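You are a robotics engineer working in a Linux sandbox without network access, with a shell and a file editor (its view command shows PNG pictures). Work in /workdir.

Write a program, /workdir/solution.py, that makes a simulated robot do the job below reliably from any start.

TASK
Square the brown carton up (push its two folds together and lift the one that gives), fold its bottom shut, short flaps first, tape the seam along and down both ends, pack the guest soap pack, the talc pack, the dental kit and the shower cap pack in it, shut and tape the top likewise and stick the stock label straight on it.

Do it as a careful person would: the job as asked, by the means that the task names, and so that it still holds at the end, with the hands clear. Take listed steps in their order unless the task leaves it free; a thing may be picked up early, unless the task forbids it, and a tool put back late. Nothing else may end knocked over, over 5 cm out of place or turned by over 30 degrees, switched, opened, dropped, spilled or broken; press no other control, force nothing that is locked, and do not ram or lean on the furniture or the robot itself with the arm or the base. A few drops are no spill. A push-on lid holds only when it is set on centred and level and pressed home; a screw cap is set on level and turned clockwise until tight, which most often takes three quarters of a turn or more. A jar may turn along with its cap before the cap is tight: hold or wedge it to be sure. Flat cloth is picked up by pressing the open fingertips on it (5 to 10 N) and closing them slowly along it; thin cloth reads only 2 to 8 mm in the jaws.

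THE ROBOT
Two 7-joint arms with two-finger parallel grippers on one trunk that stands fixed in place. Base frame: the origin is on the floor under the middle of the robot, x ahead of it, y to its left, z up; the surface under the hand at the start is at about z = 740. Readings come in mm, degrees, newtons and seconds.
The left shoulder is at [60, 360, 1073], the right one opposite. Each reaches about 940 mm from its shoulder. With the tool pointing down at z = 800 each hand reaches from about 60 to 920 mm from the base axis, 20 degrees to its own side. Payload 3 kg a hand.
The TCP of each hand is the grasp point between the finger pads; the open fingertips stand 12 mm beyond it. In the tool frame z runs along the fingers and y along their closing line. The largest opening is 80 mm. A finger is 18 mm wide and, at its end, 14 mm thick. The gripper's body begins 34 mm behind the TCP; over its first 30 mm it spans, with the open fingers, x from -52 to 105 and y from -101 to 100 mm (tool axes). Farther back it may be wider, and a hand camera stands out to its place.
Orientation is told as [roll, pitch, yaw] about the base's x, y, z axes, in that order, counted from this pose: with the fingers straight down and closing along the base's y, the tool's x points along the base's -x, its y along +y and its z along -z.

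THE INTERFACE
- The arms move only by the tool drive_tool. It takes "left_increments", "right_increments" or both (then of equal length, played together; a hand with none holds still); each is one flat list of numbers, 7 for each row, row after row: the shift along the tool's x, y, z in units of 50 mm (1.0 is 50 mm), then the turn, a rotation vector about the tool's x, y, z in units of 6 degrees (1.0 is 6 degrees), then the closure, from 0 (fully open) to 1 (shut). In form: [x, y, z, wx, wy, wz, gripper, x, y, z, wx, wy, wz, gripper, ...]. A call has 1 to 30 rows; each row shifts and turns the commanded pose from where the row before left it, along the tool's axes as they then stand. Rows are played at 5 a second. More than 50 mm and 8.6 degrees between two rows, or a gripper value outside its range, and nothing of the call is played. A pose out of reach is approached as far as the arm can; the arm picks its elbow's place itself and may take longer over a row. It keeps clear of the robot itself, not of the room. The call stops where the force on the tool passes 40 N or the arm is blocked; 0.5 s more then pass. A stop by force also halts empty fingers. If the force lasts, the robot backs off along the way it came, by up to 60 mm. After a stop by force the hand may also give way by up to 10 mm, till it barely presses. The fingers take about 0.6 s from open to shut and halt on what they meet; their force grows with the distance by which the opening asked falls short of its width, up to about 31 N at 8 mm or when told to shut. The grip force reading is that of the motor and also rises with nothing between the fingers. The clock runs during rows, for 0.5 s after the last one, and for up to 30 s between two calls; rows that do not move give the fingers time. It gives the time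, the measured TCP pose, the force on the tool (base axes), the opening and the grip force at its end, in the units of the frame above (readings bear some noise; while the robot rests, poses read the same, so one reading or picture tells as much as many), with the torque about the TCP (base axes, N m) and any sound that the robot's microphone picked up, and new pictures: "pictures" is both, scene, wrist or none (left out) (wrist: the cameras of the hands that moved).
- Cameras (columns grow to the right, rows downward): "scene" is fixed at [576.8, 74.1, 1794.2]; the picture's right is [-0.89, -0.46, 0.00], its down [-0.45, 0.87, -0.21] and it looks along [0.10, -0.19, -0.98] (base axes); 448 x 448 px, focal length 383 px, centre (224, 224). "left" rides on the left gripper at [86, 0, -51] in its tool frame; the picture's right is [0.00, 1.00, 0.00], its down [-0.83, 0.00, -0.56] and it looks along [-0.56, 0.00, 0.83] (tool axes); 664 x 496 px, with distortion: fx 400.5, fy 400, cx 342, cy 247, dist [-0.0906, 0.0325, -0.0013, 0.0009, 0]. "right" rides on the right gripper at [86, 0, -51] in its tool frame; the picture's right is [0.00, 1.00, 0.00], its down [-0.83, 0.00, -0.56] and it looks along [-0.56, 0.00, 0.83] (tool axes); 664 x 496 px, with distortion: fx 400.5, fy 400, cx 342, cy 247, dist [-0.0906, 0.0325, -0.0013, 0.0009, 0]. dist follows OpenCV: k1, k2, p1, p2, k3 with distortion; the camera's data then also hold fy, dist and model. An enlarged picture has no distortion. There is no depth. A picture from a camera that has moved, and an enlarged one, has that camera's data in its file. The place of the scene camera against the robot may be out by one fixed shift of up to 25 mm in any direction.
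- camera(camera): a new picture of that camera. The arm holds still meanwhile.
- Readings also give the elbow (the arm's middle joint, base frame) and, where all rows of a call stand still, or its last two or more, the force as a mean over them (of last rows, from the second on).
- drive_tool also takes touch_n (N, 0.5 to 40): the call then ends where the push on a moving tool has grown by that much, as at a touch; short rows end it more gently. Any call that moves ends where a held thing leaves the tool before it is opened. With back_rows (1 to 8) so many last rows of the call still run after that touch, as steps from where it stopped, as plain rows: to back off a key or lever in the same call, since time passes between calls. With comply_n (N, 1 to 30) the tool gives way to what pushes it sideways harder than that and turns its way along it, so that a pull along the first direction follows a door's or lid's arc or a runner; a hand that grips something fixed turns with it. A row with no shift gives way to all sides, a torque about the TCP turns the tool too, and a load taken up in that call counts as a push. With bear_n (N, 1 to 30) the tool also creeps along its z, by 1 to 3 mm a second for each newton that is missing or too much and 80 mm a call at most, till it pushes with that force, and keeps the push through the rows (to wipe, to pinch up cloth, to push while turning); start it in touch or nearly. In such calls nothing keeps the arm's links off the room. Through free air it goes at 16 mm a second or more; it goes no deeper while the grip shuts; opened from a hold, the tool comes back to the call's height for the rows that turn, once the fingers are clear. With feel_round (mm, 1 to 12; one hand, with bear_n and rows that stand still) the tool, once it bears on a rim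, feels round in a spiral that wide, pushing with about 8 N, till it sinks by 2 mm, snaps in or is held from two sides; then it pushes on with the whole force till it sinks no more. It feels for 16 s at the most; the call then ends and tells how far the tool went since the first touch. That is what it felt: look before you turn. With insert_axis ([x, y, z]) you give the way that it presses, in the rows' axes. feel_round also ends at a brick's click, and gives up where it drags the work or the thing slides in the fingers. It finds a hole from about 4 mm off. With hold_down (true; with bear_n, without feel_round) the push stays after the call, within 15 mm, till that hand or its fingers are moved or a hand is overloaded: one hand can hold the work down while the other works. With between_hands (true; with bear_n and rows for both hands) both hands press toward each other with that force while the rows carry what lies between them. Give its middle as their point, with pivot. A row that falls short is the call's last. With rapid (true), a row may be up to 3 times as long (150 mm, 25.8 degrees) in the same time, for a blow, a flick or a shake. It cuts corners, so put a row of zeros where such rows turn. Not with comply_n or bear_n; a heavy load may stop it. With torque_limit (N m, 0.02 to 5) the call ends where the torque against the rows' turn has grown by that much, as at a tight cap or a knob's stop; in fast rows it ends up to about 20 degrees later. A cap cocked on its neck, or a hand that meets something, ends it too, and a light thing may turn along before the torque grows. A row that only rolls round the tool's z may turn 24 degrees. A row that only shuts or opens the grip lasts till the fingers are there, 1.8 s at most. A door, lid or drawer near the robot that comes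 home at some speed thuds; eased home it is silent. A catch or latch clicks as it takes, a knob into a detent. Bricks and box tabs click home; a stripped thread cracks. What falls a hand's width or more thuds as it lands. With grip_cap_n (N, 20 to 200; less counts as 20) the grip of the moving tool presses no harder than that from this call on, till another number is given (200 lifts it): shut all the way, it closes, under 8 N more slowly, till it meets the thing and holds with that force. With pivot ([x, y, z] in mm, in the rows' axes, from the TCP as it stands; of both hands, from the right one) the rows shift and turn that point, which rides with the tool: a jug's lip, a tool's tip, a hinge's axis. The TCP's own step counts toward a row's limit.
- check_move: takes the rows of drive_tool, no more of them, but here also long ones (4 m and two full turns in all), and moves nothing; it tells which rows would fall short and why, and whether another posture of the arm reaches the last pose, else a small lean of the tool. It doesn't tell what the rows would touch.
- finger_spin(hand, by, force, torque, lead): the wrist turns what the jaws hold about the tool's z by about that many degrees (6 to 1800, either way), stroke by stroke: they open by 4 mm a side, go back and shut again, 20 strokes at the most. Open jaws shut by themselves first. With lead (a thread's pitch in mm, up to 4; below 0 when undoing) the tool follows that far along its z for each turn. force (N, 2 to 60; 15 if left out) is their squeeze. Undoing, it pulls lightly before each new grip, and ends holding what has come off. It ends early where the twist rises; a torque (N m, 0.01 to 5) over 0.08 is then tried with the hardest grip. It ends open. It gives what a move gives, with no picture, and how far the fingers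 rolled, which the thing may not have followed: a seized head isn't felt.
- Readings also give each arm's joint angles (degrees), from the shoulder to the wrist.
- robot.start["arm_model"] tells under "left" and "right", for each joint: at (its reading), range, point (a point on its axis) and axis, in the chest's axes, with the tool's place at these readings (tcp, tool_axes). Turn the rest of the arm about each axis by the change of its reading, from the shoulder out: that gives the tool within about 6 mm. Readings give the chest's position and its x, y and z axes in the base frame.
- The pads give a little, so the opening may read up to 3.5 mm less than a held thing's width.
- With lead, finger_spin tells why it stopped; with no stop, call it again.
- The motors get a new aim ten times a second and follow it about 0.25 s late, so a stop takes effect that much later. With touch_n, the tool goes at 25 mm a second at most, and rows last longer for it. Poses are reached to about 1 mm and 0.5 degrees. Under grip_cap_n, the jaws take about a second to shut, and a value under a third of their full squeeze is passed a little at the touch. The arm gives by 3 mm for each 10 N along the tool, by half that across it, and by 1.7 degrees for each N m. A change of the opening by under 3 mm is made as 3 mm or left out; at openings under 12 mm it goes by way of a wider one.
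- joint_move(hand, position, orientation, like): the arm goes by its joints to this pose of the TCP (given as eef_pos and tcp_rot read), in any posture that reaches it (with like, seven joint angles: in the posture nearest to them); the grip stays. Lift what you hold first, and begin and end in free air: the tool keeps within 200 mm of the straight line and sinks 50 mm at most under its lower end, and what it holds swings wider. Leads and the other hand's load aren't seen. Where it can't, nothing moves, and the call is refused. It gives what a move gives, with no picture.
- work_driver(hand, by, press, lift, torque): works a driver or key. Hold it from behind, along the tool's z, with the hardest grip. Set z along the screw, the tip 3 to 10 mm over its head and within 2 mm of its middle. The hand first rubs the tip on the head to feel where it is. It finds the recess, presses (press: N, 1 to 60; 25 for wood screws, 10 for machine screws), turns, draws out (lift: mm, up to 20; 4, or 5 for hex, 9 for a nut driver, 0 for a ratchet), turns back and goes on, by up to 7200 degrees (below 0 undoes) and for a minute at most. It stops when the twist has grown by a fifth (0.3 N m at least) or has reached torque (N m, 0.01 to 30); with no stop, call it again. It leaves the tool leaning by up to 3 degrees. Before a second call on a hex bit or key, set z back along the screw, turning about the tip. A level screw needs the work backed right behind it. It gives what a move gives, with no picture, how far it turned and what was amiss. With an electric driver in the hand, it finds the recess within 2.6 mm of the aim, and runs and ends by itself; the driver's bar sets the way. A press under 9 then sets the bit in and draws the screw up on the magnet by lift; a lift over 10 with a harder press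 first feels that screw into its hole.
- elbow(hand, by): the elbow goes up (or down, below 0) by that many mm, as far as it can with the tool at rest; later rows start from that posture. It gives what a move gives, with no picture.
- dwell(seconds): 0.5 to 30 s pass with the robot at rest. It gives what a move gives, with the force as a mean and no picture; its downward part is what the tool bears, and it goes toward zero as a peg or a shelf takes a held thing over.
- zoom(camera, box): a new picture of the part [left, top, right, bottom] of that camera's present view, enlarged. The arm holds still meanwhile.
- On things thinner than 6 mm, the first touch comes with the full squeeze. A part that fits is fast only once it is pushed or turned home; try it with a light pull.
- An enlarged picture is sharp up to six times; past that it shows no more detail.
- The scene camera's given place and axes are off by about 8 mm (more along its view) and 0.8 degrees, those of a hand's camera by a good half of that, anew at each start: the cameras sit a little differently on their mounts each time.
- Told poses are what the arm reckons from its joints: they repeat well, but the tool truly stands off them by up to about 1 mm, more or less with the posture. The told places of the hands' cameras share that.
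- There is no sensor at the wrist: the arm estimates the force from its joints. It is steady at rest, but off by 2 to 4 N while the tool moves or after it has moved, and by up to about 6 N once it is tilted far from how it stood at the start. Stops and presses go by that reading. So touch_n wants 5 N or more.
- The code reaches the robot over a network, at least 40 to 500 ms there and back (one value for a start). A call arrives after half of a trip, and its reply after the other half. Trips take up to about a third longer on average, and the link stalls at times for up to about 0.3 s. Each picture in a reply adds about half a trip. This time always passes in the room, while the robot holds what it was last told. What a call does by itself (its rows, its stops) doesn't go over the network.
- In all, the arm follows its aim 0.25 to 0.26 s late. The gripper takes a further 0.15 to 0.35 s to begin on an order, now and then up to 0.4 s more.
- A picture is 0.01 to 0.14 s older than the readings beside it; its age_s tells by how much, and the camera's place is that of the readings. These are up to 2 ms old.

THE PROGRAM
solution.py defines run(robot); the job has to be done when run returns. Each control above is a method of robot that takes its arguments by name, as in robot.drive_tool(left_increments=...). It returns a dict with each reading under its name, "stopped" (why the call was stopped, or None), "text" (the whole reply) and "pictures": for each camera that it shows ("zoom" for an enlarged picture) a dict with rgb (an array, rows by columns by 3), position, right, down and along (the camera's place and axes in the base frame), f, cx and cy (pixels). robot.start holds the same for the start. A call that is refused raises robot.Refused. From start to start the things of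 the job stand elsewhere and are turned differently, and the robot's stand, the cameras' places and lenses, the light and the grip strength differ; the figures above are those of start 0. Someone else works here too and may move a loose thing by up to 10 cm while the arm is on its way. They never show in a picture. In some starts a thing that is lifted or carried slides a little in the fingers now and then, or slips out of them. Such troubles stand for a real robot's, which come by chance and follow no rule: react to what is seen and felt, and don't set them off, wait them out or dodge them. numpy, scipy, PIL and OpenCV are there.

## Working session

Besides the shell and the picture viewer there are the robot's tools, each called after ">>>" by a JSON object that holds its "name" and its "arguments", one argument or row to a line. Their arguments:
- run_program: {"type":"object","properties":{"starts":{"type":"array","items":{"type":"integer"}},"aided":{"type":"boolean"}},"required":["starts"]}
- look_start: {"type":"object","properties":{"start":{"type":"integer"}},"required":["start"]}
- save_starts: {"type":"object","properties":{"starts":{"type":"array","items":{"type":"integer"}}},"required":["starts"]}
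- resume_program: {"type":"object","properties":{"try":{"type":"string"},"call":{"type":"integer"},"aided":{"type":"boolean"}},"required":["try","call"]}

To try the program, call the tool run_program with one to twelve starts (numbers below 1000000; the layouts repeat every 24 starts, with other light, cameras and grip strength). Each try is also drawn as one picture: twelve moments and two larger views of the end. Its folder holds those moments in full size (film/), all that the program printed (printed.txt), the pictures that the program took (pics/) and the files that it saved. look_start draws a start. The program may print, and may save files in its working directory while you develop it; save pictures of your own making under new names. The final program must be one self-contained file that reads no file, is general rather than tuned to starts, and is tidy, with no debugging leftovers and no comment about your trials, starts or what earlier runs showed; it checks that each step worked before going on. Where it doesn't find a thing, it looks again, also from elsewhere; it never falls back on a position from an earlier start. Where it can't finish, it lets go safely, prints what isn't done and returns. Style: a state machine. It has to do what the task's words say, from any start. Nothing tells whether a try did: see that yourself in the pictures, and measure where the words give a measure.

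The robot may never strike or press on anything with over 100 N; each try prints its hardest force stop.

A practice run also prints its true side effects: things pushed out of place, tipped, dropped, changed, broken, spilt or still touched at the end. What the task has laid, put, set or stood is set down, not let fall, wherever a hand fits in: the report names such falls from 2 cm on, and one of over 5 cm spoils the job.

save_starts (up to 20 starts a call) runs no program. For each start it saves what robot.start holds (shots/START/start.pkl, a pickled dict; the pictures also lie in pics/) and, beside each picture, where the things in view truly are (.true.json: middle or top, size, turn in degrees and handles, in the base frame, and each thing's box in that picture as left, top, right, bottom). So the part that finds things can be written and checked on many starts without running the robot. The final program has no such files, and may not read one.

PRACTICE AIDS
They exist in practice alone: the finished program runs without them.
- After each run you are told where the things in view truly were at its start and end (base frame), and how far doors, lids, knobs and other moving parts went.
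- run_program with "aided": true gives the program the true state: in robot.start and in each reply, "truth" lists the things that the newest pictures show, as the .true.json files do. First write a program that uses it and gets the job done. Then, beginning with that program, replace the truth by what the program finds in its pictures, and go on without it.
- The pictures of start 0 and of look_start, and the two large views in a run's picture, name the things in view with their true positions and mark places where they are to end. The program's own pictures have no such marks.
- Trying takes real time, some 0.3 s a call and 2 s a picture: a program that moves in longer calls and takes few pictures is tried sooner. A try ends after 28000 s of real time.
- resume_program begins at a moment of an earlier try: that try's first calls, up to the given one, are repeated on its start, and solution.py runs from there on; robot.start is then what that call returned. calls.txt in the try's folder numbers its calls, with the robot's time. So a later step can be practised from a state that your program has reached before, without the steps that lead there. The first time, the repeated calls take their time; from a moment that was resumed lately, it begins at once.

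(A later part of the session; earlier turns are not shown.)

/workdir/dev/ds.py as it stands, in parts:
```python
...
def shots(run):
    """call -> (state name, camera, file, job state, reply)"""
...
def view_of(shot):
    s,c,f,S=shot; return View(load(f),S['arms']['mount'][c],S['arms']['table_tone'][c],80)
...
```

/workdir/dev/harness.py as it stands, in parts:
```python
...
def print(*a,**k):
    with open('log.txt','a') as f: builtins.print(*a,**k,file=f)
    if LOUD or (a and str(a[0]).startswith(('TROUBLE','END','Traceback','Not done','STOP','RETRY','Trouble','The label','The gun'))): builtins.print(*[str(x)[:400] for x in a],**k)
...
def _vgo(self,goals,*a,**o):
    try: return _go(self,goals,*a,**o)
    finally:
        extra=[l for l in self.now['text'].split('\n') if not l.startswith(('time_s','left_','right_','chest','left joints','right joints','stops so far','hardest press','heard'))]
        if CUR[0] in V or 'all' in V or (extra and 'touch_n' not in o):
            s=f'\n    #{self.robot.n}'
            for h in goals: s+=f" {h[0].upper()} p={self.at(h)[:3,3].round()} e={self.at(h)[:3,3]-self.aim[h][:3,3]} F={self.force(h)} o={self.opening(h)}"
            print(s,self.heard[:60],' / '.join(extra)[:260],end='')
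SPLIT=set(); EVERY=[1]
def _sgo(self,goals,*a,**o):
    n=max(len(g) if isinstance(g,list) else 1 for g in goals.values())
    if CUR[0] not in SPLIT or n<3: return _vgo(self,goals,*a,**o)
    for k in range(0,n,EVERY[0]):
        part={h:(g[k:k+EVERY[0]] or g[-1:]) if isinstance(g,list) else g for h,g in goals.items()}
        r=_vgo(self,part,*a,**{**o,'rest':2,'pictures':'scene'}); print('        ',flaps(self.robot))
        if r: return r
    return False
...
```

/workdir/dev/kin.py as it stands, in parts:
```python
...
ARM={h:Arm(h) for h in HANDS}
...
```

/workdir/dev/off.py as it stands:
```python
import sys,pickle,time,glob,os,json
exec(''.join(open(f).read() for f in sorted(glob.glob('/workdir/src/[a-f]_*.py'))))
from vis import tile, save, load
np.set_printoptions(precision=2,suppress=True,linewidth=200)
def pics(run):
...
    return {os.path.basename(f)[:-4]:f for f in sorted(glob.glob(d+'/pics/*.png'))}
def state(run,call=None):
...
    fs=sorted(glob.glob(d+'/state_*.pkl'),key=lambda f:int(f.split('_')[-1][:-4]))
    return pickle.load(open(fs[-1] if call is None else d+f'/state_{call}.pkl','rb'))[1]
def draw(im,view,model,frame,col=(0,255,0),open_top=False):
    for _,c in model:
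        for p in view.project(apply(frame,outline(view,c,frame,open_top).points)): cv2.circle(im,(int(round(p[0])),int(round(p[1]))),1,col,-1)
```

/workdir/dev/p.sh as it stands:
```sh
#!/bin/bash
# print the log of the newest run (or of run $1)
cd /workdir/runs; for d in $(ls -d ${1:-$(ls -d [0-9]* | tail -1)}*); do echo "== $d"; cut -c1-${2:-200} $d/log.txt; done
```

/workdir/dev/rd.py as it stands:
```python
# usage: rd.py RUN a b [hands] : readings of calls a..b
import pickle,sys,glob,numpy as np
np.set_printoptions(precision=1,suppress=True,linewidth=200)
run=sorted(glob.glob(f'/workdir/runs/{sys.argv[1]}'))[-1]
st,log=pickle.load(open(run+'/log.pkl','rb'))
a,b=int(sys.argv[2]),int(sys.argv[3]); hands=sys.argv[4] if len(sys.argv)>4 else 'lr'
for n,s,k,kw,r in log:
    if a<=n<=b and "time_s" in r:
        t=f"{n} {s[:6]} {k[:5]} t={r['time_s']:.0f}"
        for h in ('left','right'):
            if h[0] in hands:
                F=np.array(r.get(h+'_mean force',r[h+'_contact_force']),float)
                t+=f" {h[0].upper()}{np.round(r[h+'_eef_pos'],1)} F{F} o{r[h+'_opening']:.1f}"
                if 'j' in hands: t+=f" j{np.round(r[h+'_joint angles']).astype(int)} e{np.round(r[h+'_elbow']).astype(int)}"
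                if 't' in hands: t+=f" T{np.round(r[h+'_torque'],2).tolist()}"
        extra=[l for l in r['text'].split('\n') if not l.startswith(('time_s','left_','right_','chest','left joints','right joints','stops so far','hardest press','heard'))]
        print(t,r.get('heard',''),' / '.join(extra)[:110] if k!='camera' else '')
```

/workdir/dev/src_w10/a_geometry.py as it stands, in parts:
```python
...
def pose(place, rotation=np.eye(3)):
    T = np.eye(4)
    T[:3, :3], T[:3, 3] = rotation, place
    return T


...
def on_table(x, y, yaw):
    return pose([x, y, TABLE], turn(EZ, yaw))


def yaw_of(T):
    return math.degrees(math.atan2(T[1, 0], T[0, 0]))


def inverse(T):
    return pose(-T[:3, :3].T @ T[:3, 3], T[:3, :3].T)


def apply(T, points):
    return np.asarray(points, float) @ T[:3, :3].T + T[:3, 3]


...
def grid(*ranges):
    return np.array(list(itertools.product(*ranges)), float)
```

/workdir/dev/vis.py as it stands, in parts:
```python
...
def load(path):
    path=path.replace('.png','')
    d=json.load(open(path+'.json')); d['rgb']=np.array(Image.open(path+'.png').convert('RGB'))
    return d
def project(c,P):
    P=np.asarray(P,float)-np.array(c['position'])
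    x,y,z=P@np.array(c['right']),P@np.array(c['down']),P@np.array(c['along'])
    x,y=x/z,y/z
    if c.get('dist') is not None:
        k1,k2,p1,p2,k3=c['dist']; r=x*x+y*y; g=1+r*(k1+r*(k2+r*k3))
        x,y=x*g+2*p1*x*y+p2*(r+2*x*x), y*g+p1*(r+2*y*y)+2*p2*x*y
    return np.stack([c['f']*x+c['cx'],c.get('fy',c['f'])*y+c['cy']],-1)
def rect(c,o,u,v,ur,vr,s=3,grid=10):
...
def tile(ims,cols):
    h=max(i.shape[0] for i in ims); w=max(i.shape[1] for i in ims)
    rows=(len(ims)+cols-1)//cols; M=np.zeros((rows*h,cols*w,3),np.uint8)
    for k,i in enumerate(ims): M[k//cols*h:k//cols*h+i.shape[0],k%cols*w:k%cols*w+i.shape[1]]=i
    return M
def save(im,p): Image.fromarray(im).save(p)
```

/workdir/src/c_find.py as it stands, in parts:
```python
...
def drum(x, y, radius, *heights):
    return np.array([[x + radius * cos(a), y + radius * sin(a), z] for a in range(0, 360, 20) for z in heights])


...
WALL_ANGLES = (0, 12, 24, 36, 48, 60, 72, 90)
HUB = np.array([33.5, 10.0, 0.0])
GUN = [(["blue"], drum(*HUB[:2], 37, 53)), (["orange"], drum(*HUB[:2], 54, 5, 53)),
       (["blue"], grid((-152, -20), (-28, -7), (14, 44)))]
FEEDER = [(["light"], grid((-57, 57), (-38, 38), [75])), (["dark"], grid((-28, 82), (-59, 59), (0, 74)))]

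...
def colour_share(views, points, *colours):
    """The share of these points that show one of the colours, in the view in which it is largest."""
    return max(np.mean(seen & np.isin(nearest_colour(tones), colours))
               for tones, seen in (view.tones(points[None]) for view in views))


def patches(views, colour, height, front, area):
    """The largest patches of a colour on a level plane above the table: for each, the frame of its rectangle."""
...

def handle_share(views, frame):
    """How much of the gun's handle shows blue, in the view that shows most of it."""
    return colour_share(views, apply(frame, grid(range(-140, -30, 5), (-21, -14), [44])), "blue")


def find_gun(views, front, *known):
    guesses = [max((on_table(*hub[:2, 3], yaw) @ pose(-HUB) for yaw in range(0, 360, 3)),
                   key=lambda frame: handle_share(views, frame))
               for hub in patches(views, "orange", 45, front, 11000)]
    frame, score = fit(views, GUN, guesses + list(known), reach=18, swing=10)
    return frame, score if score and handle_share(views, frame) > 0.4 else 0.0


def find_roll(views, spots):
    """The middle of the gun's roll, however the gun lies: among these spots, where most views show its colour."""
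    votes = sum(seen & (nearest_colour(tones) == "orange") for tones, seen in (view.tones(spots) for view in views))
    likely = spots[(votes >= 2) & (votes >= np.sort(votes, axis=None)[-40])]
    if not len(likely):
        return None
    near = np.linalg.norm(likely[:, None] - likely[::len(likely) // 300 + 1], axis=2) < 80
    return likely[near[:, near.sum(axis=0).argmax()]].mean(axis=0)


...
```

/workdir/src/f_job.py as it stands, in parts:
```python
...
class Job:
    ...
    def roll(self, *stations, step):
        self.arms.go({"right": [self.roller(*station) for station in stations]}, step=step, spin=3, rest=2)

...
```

```bash
cd /workdir; dev/p.sh
```

```text
== 079_start0

    #116 L p=[ 550. -149.  937.] e=[ 0.1 -1.   3.9] F=[0.1 0.5 7.9] o=48.3  
    #117 L p=[ 543. -147.  948.] e=[-0.2  0.8 -4.1] F=[ 1.9 -0.5  3.5] o=49.0  
    #118 L p=[ 543. -147. 1028.] e=[ 0.2  0.5 -1.8] F=[ 0.6 -0.4 -0.6] o=48.6  
    #119 R p=[ 645. -474. 1056.] e=[-0.3 -0.5 -0.3] F=[ 1.4 -2.2  0.4] o=80.2           W=87.7 B[88 88 48 48] T[. -0 . 1] t90

    #120 R p=[ 703. -614. 1019.] e=[-0.7 -0.4 -1.3] F=[ 1.  -1.3  0.5] o=80.2           W=87.7 B[88 88 48 48] T[. -0 . .] t90

    #121 R p=[ 703. -614.  920.] e=[-0.6 -0.3 -0.9] F=[ 1.  -1.4 -2. ] o=80.2           W=87.7 B[88 88 48 48] T[. -0 . .] t90
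  gun [ 744. -598.] -2 s=0.79
    #123 R p=[ 703. -614. 1020.] e=[ 0.  -0.2  0. ] F=[ 0.8 -0.2  0.1] o=55.9           W=87.7 B[88 88 48 48] T[. -0 . .] t90

    #124 R p=[ 605. -610. 1020.] e=[ 0.2  1.  -0.4] F=[-0.5 -2.  -0.3] o=55.9           W=87.7 B[88 88 48 48] T[. -0 . 1] t90

    #125 R p=[ 605. -611.  829.] e=[0.1 0.1 0.1] F=[ 1.8 -0.3 -0.9] o=55.9           W=87.7 B[88 88 48 48] T[. -0 . .] t90

    #126 R p=[ 605. -611.  769.] e=[ 0.4 -0.   0.2] F=[ 0.2 -0.6 -0.8] o=55.9  
    #127 R p=[ 605. -611.  769.] e=[-0.2  0.1 -0.3] F=[ 0.4 -0.5 -0.9] o=22.0  
 held (array([ 739., -598.,  769.]), -2.0, 'tilt', 0) [ 0.4 -0.5 -0.9] 22.0 9.2 None
    #129 R p=[ 609. -612.  793.] e=[ 0.2 -0.4 -0.8] F=[ 1.1 -0.7 -3.6] o=22.0           W=87.7 B[88 88 48 48] T[. -0 . .] t90

    #130 R p=[ 614. -612.  818.] e=[-0.4 -0.5 -0.3] F=[ 1.1 -1.4 -2.9] o=22.0           W=87.7 B[88 88 48 48] T[. -0 . .] t90

    #131 R p=[ 622. -612.  843.] e=[ 0.  -0.2  0. ] F=[ 0.8 -1.7 -3. ] o=22.0           W=87.7 B[88 88 48 48] T[. -0 . .] t90

    #132 R p=[ 632. -613.  866.] e=[-0.2 -0.6  0.1] F=[ 0.1 -0.9 -2.5] o=22.0           W=87.7 B[88 88 48 48] T[. -0 . .] t90

    #133 R p=[ 644. -613.  888.] e=[-0.4 -0.4  0.2] F=[ 1.4 -0.6 -2.7] o=22.0           W=87.7 B[88 88 48 48] T[. -0 . .] t90

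    #134 R p=[ 658. -613.  910.] e=[ 0.2 -0.3  0.4] F=[ 0.9 -1.5 -2.8] o=22.0           W=87.7 B[88 88 48 48] T[. -0 . .] t90

 30 (array([ 773., -600.,  839.]), -2.0, 'tilt', 30) [ 0.9 -1.5 -2.8] 22.0 8.6 None
    #136 R p=[ 673. -614.  929.] e=[-0.6 -0.4 -0. ] F=[ 1.4 -1.3 -2.6] o=22.0           W=87.7 B[88 88 48 48] T[. -0 . .] t90

    #137 R p=[ 691. -614.  947.] e=[-0.3 -0.4  0.1] F=[ 0.3 -1.4 -2. ] o=22.0           W=87.7 B[88 88 48 48] T[. -0 . .] t90

    #138 R p=[ 709. -615.  964.] e=[-0.8 -0.7 -0.6] F=[ 1.1 -1.4 -3.4] o=22.0           W=87.7 B[88 88 48 48] T[. -0 . .] t90

    #139 R p=[ 730. -616.  979.] e=[-0.2 -0.4 -0.4] F=[ 1.4 -0.8 -3. ] o=22.0           W=87.7 B[88 88 48 48] T[. -0 . .] t90

    #140 R p=[ 751. -617.  993.] e=[-0.1 -0.8  0.1] F=[ 0.7 -1.4 -2.2] o=22.0           W=87.7 B[88 88 48 48] T[. -0 . .] t90

    #141 R p=[ 774. -618. 1004.] e=[ 0.1 -0.5  0.4] F=[ 0.5 -2.2 -3.4] o=22.0           W=87.7 B[88 88 48 48] T[. -0 . .] t90

 60 (array([ 839., -603.,  882.]), -2.0, 'tilt', 60) [ 0.5 -2.2 -3.4] 22.0 9.3 None
    #143 R p=[ 774. -617. 1004.] e=[ 0.1 -0.4  0.4] F=[-0.4 -1.7 -3. ] o=22.0  
    #144 R p=[ 722. -615. 1048.] e=[0. 0. 0.] F=[ 1.3 -0.8 -5.5] o=22.0  right hand out of reach, approached as far as the arm can: row 14 (row 14: the arm is stretched; short by 3.0 mm and 5.0 degree
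 120up (array([ 673., -597.,  919.]), 178.0, 'tilt', 109) [ 1.3 -0.8 -5.5] 22.0 30.6 None
    #146 R p=[ 719. -615. 1045.] e=[0. 0. 0.] F=[ 0.9 -0.3 -4. ] o=22.0  right hand out of reach, approached as far as the arm can: row 1 (row 1: the arm is stretched; short by 3.0 mm and 1.0 degrees)
[recover 146]  gun [ 774. -694.] 179 s=0.20  gun [ 774. -737.] -168 s=0.00  gun [ 737. -594.] 3 s=0.00  gun [ 706. -627.] -18 s=0.00  gun [ 742. -759.] -165 s=0.00  gun [ 792. -720.] -174 s=0.56
    #172 R p=[ 814. -645.  822.] e=[0. 0. 0.] F=[-0.3 -0.9 -1.4] o=55.9  right hand out of reach, approached as far as the arm can: row 3 (row 3: the arm is stretched; short by 9.0 mm and 0.0 degrees)
[recover 172]
    #180 R p=[ 814. -645.  823.] e=[0. 0. 0.] F=[ 0.8 -0.4 -1.1] o=55.9  right hand out of reach, approached as far as the arm can: row 3 (row 3: the arm is stretched; short by 9.0 mm and 0.0 degrees)
[recover 180]
    #188 R p=[ 813. -646.  823.] e=[0. 0. 0.] F=[ 0.4 -0.1 -0.3] o=55.9  right hand out of reach, approached as far as the arm can: row 3 (row 3: the arm is stretched; short by 9.0 mm and 0.0 degrees)
[recover 188]
    #196 R p=[ 813. -646.  822.] e=[0. 0. 0.] F=[ 0.2 -1.8 -0.3] o=55.9  right hand out of reach, approached as far as the arm can: row 3 (row 3: the arm is stretched; short by 10.0 mm and 0.0 degrees
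[recover 196]
    #204 R p=[ 813. -646.  822.] e=[0. 0. 0.] F=[ 1.5 -1.3 -1.1] o=55.9  right hand out of reach, approached as far as the arm can: row 3 (row 3: the arm is stretched; short by 10.0 mm and 0.0 degrees
[recover 204][give_up 207]Not done: shut and tape the bottom; pack the talc pack; pack the guest soap pack; pack the shower cap pack; pack the dental kit; shut and tape the top; stick the label on
END 213 423.6
```

```bash
cd /workdir/dev; sed -i "s/^SPLIT=set(); /SPLIT=set(); /; s/    if CUR\[0\] not in SPLIT or n<3/    if not CUR[0] or CUR[0] not in SPLIT or n<3/; s/if CUR\[0\] in V or 'all' in V/if (CUR[0] and CUR[0] in V) or 'all' in V/" harness.py; python3 - <<'E'
from ds import *
from vis import rect
ims=[]
for run,(x,y,yaw),n in (('078_start0',(768,-522,-92),14),('079_start0',(797,-726,-154),6)):
    fs=sorted(glob.glob(f'/workdir/runs/{run}/pics/*right.png'),key=lambda f:int(f.split('/')[-1].split('_')[0]))[-n:]
    F=on_table(x,y,yaw); best=[]
    for f in fs:
        c=load(f); q=project(c,apply(F,grid((-150,150),(-60,60),[58])))
        best.append((np.abs(q-(332,220)).max(),f))
    for _,f in sorted(best)[:2]:
        print(f); ims.append(rect(load(f),apply(F,[0,0,58]),F[:3,0],F[:3,1],(-170,170),(-90,90),s=2,grid=20))
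save(tile(ims,2),'m1.png')
E
```

```text
Traceback (most recent call last):
  File "<stdin>", line 8, in <module>
NameError: name 'project' is not defined. Did you mean: 'property'?
```

View /workdir/dev/m1.png

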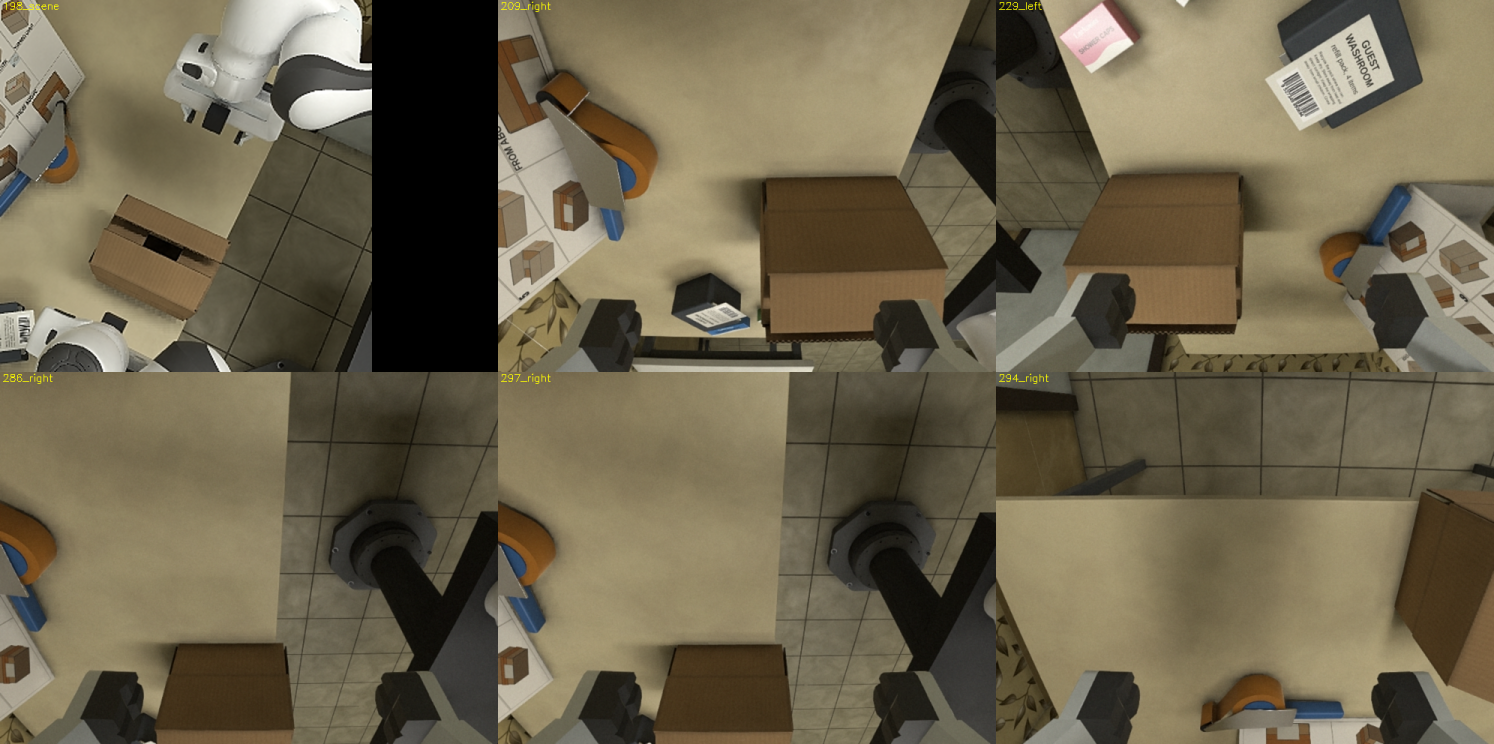

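```bash
cd /workdir/dev; cat off.py | head -30; python3 - <<'E'
from ds import *
from vis import rect,project
ims=[]
for run,(x,y,yaw),n in (('078_start0',(768,-522,-92),14),('079_start0',(797,-726,-154),6)):
    fs=sorted(glob.glob(f'/workdir/runs/{run}/pics/*right.png'),key=lambda f:int(f.split('/')[-1].split('_')[0]))[-n:]
    F=on_table(x,y,yaw); best=[]
    for f in fs:
        c=load(f); q=project(c,apply(F,grid((-150,150),(-60,60),[58])))
        best.append((np.abs(q-(332,220)).max(),f))
    for _,f in sorted(best)[:2]:
        print(f); ims.append(rect(load(f),apply(F,[0,0,56]),F[:3,0],F[:3,1],(-170,170),(-90,90),s=2,grid=20))
save(tile(ims,2),'m2.png')
E
```

```text
import sys,pickle,time,glob,os,json
exec(''.join(open(f).read() for f in sorted(glob.glob('/workdir/src/[a-f]_*.py'))))
from vis import tile, save, load
np.set_printoptions(precision=2,suppress=True,linewidth=200)
def pics(run):
    d=sorted(glob.glob(f'/workdir/runs/{run}*'))[0]
    return {os.path.basename(f)[:-4]:f for f in sorted(glob.glob(d+'/pics/*.png'))}
def state(run,call=None):
    d=sorted(glob.glob(f'/workdir/runs/{run}*'))[0]
    fs=sorted(glob.glob(d+'/state_*.pkl'),key=lambda f:int(f.split('_')[-1][:-4]))
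    return pickle.load(open(fs[-1] if call is None else d+f'/state_{call}.pkl','rb'))[1]
def draw(im,view,model,frame,col=(0,255,0),open_top=False):
    for _,c in model:
        for p in view.project(apply(frame,outline(view,c,frame,open_top).points)): cv2.circle(im,(int(round(p[0])),int(round(p[1]))),1,col,-1)
/workdir/runs/078_start0/pics/1533_right.png
/workdir/runs/078_start0/pics/1554_right.png
/workdir/runs/079_start0/pics/199_right.png
/workdir/runs/079_start0/pics/189_right.png
```

View /workdir/dev/m2.png

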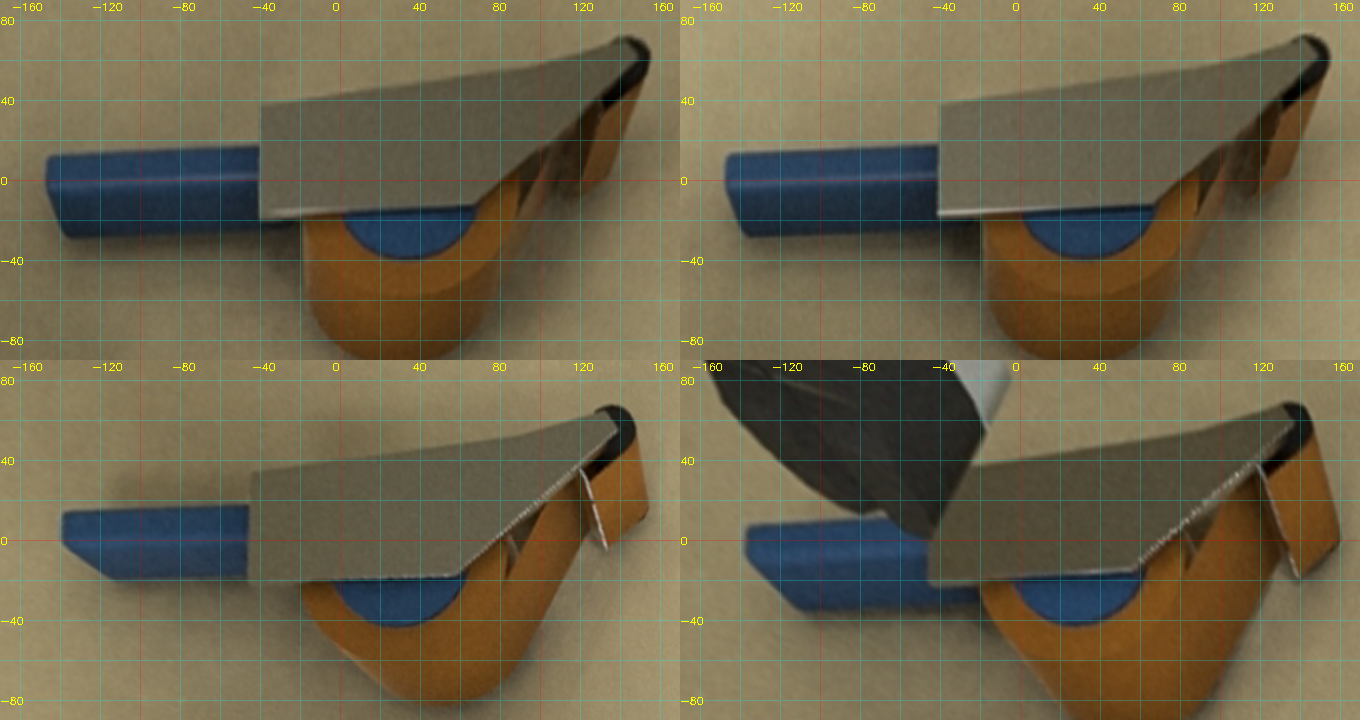

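```bash
cd /workdir; python3 - <<'E'
p='src/c_find.py'; s=open(p).read()
s=s.replace('''HUB = np.array([33.5, 10.0, 0.0])
GUN = [(["blue"], drum(*HUB[:2], 37, 53)), (["orange"], drum(*HUB[:2], 54, 5, 53)),
       (["blue"], grid((-152, -20), (-28, -7), (14, 44)))]
''','''GUN = [(["blue"], drum(33.5, 10, 37, 53)), (["orange"], drum(33.5, 10, 54, 5, 53)),
       (["blue"], grid((-152, -20), (-28, -7), (14, 44)))]
UPTURNED_GUN = [(["shade", "light"], np.array([[-41, -17, 54], [-41, 37, 54], [142, 62, 54], [66, -17, 54]])),
                (["orange"], drum(33.5, -10, 54, 0, 48)[20:]), (["blue"], grid((-152, -41), (7, 28), (11, 41)))]
''')
old=s[s.index('def handle_share('):s.index('def find_roll(')]
new='''def find_gun(views, front, *known):
    """The gun's frame on the table, whether it lies upside down, and the score."""
    rolls = patches(views, "orange", 45, front, 11000)
    found = []
    for model, roll_at, side in ((GUN, (33.5, 10, 0), -1), (UPTURNED_GUN, (45, -25, 0), 1)):
        def handle_share(frame):
            return colour_share(views, apply(frame, grid(range(-140, -45, 5), (14 * side, 21 * side), [42])), "blue")

        guesses = [max((on_table(*roll[:2, 3], yaw) @ inverse(pose(roll_at)) for yaw in range(0, 360, 3)),
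                       key=handle_share) for roll in rolls]
        frame, score = fit(views, model, guesses + list(known), reach=27, swing=12)
        found.append((frame, model is UPTURNED_GUN, score if score and handle_share(frame) > 0.4 else 0.0))
    return max(found, key=lambda option: option[-1])


'''
s=s.replace(old,new)
open(p,'w').write(s)
E
cd dev; cat > tg2.py <<'E'
from ds import *
import re
_fit=fit; S=[]
def fit(*a,**o):
    r=_fit(*a,**o); S.append(r[1]); return r
import ds,off
for m in (ds,off): m.__dict__['fit']=fit
find_gun.__globals__['fit']=fit
def test(run,states,lim,pick=slice(None)):
    P=shots(run); k=0
    for n,a in list(P.items())[pick]:
        if a[1]=='right' and a[0] in states:
            S.clear(); t=time.time(); f,o,s=find_gun([view_of(a)],a[3]['table']['front'])
            print(run,n,a[0],None if f is None else (f[:2,3].round().tolist(),round(yaw_of(f))),o,'%.2f'%s,np.round(S,2),'%.1fs'%(time.time()-t)); k+=1
            if k>=lim: break
test('078_start0',('check_gun','take_gun'),22)
test('078_start0',('check_gun','rake_gun'),10,slice(-24,None))
test('075_start13',('check_gun','take_gun'),14)
test('075_start20',('check_gun','take_gun'),6)
E
python3 tg2.py
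```

```text
078_start0 117 take_gun ([743.0, -598.0], -2) False 0.79 [0.79 0.25] 0.2s
078_start0 129 take_gun None False 0.00 [0. 0.] 0.0s
078_start0 132 check_gun ([863.0, -398.0], -156) False 0.00 [0.53 0.35] 0.2s
078_start0 135 check_gun ([819.0, -388.0], -77) False 0.86 [0.86 0.41] 0.2s
078_start0 137 check_gun ([817.0, -391.0], -78) False 0.79 [0.79 0.29] 0.2s
078_start0 147 check_gun ([742.0, -597.0], -2) False 0.81 [0.81 0.28] 0.2s
078_start0 151 take_gun ([742.0, -597.0], -2) False 0.80 [0.8  0.23] 0.2s
078_start0 163 take_gun ([978.0, -237.0], -97) True 0.62 [0.55 0.62] 0.2s
078_start0 166 check_gun None False 0.00 [0. 0.] 0.1s
078_start0 169 check_gun ([1001.0, -306.0], -109) False 0.00 [0.38 0.22] 0.2s
078_start0 172 check_gun ([975.0, -238.0], -97) True 0.57 [0.36 0.57] 0.2s
078_start0 175 check_gun ([974.0, -238.0], -100) True 0.48 [0.42 0.48] 0.2s
078_start0 178 check_gun ([977.0, -239.0], -97) True 0.65 [0.52 0.65] 0.2s
078_start0 181 check_gun None False 0.00 [0. 0.] 0.0s
078_start0 205 check_gun None False 0.00 [0. 0.] 0.0s
078_start0 208 check_gun ([1003.0, -306.0], -107) False 0.00 [0.38 0.19] 0.2s
078_start0 211 check_gun ([976.0, -239.0], -97) True 0.58 [0.37 0.58] 0.2s
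078_start0 214 check_gun ([975.0, -239.0], -100) True 0.48 [0.43 0.48] 0.2s
078_start0 217 check_gun ([976.0, -240.0], -97) True 0.63 [0.51 0.63] 0.2s
078_start0 220 check_gun None False 0.00 [0. 0.] 0.0s
078_start0 241 check_gun ([994.0, -499.0], -110) False 0.00 [0.36 0.22] 0.2s
078_start0 244 check_gun ([952.0, -437.0], -92) True 0.64 [0.51 0.64] 0.2s
078_start0 1439 check_gun ([762.0, -529.0], -93) True 0.56 [0.42 0.56] 0.2s
078_start0 1442 check_gun ([763.0, -533.0], -91) True 0.64 [0.5  0.64] 0.2s
078_start0 1448 rake_gun None False 0.00 [0. 0.] 0.1s
078_start0 1451 rake_gun ([764.0, -526.0], -91) True 0.64 [0.49 0.64] 0.2s
078_start0 1454 rake_gun ([762.0, -525.0], -93) True 0.53 [0.27 0.53] 0.2s
078_start0 1457 rake_gun None False 0.00 [0. 0.] 0.0s
078_start0 1463 check_gun ([765.0, -533.0], -91) True 0.51 [0.37 0.51] 0.2s
078_start0 1466 check_gun ([764.0, -526.0], -91) True 0.64 [0.5  0.64] 0.2s
078_start0 1469 check_gun ([764.0, -527.0], -93) True 0.53 [0.27 0.53] 0.2s
078_start0 1472 check_gun None False 0.00 [0. 0.] 0.0s
075_start13 128 take_gun ([686.0, -579.0], 21) False 0.81 [0.81 0.26] 0.2s
075_start13 141 check_gun ([762.0, -498.0], 1) False 0.73 [0.73 0.28] 0.2s
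075_start13 143 check_gun ([764.0, -498.0], 0) False 0.80 [0.8  0.28] 0.2s
075_start13 154 check_gun ([688.0, -578.0], 21) False 0.80 [0.8  0.25] 0.2s
075_start13 176 take_gun ([688.0, -578.0], 21) False 0.80 [0.8  0.26] 0.2s
075_start13 209 check_gun ([691.0, -577.0], 21) False 0.79 [0.79 0.22] 0.2s
075_start13 232 take_gun ([691.0, -577.0], 21) False 0.80 [0.8  0.25] 0.2s
075_start13 241 take_gun ([704.0, -666.0], 52) False 0.79 [0.79 0.24] 0.2s
075_start13 243 take_gun ([704.0, -666.0], 52) False 0.81 [0.81 0.24] 0.2s
075_start13 256 check_gun None False 0.00 [0. 0.] 0.1s
075_start13 259 check_gun ([839.0, -294.0], -20) False 0.00 [0.23 0.23] 0.2s
075_start13 262 check_gun ([871.0, -294.0], -3) False 0.00 [0.2  0.34] 0.2s
075_start13 265 check_gun ([875.0, -235.0], -113) False 0.00 [0.24 0.54] 0.2s
075_start13 268 check_gun None False 0.00 [0. 0.] 0.1s
075_start20 136 take_gun ([647.0, -539.0], 8) False 0.81 [0.81 0.26] 0.2s
075_start20 149 check_gun None False 0.00 [0. 0.] 0.1s
075_start20 152 check_gun None False 0.00 [0. 0.] 0.1s
075_start20 155 check_gun ([711.0, -314.0], 9) False 0.00 [0.23 0.25] 0.2s
075_start20 158 check_gun ([834.0, -229.0], -108) False 0.00 [0.79 0.45] 0.2s
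075_start20 161 check_gun None False 0.00 [0. 0.] 0.1s
```

```bash
cd /workdir/dev; python3 rd.py 078_start0 193 199 rj | cut -c1-260; python3 - <<'E'
import pickle
st,L=pickle.load(open('/workdir/runs/078_start0/log.pkl','rb'))
for n,s,k,kw,r in L:
    if n in (195,196,235,236,237): print(n,r['right_eef_pos'],r['right_tcp_rot'],r['right_elbow'],r['right_joint angles'],r['right_contact_force'])
E
python3 - <<'E'
from kin import ARM
print(ARM['right'].pt.round(), ARM['right'].T0.round(2))
E
```

```text
193 rake_g drive t=400 R[ 759.8 -439.7 1080.9] F[ 1.9 -2.5 -0.2] o79.8 j[-24  31  21  75  -2  76 -95] e[ 281 -426 1304]  
196 rake_g drive t=406 R[ 920.6 -279.6  864.7] F[ 2.4 -0.4 -1.2] o0.0 j[ 7 62 -2 66 -5 16 10] e[ 376 -326 1150]  the right forearm leant on something, up to 20 N
197 rake_g drive t=408 R[ 924.3 -279.2  868.6] F[ 2.  -0.5 -1.4] o0.0 j[ 7 62 -2 65 -5 15 10] e[ 376 -326 1147]  the right forearm leant on something, up to 54 N / stopped in row 3 (right hand): the arm was blocked (forearm
198 recove drive t=409 R[ 924.2 -279.5  869.3] F[ 1.9 -1.5 -1. ] o12.2 j[ 7 62 -2 65 -5 16 10] e[ 376 -326 1148]  the right forearm leant on something, up to 10 N
199 recove drive t=410 R[ 911.  -280.1  881. ] F[ 1.3 -1.2 -2.4] o12.2 j[ 7 58 -3 72 -5 14 11] e[ 369 -325 1173]  the right forearm leant on something, up to 9 N
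[[  60. -360. 1073.]
 [  60. -360. 1073.]
 [  32. -365. 1388.]
 [ 111. -344. 1395.]
 [ 448. -260. 1212.]
 [ 448. -260. 1212.]
 [ 534. -238. 1105.]] [[-1.0000e+00 -0.0000e+00  0.0000e+00  5.3360e+02]
 [-0.0000e+00  1.0000e+00  0.0000e+00 -2.3820e+02]
 [-0.0000e+00  0.0000e+00 -1.0000e+00  1.0052e+03]
 [ 0.0000e+00  0.0000e+00  0.0000e+00  1.0000e+00]]Traceback (most recent call last):
  File "<stdin>", line 4, in <module>
KeyError: 'right_eef_pos'
```

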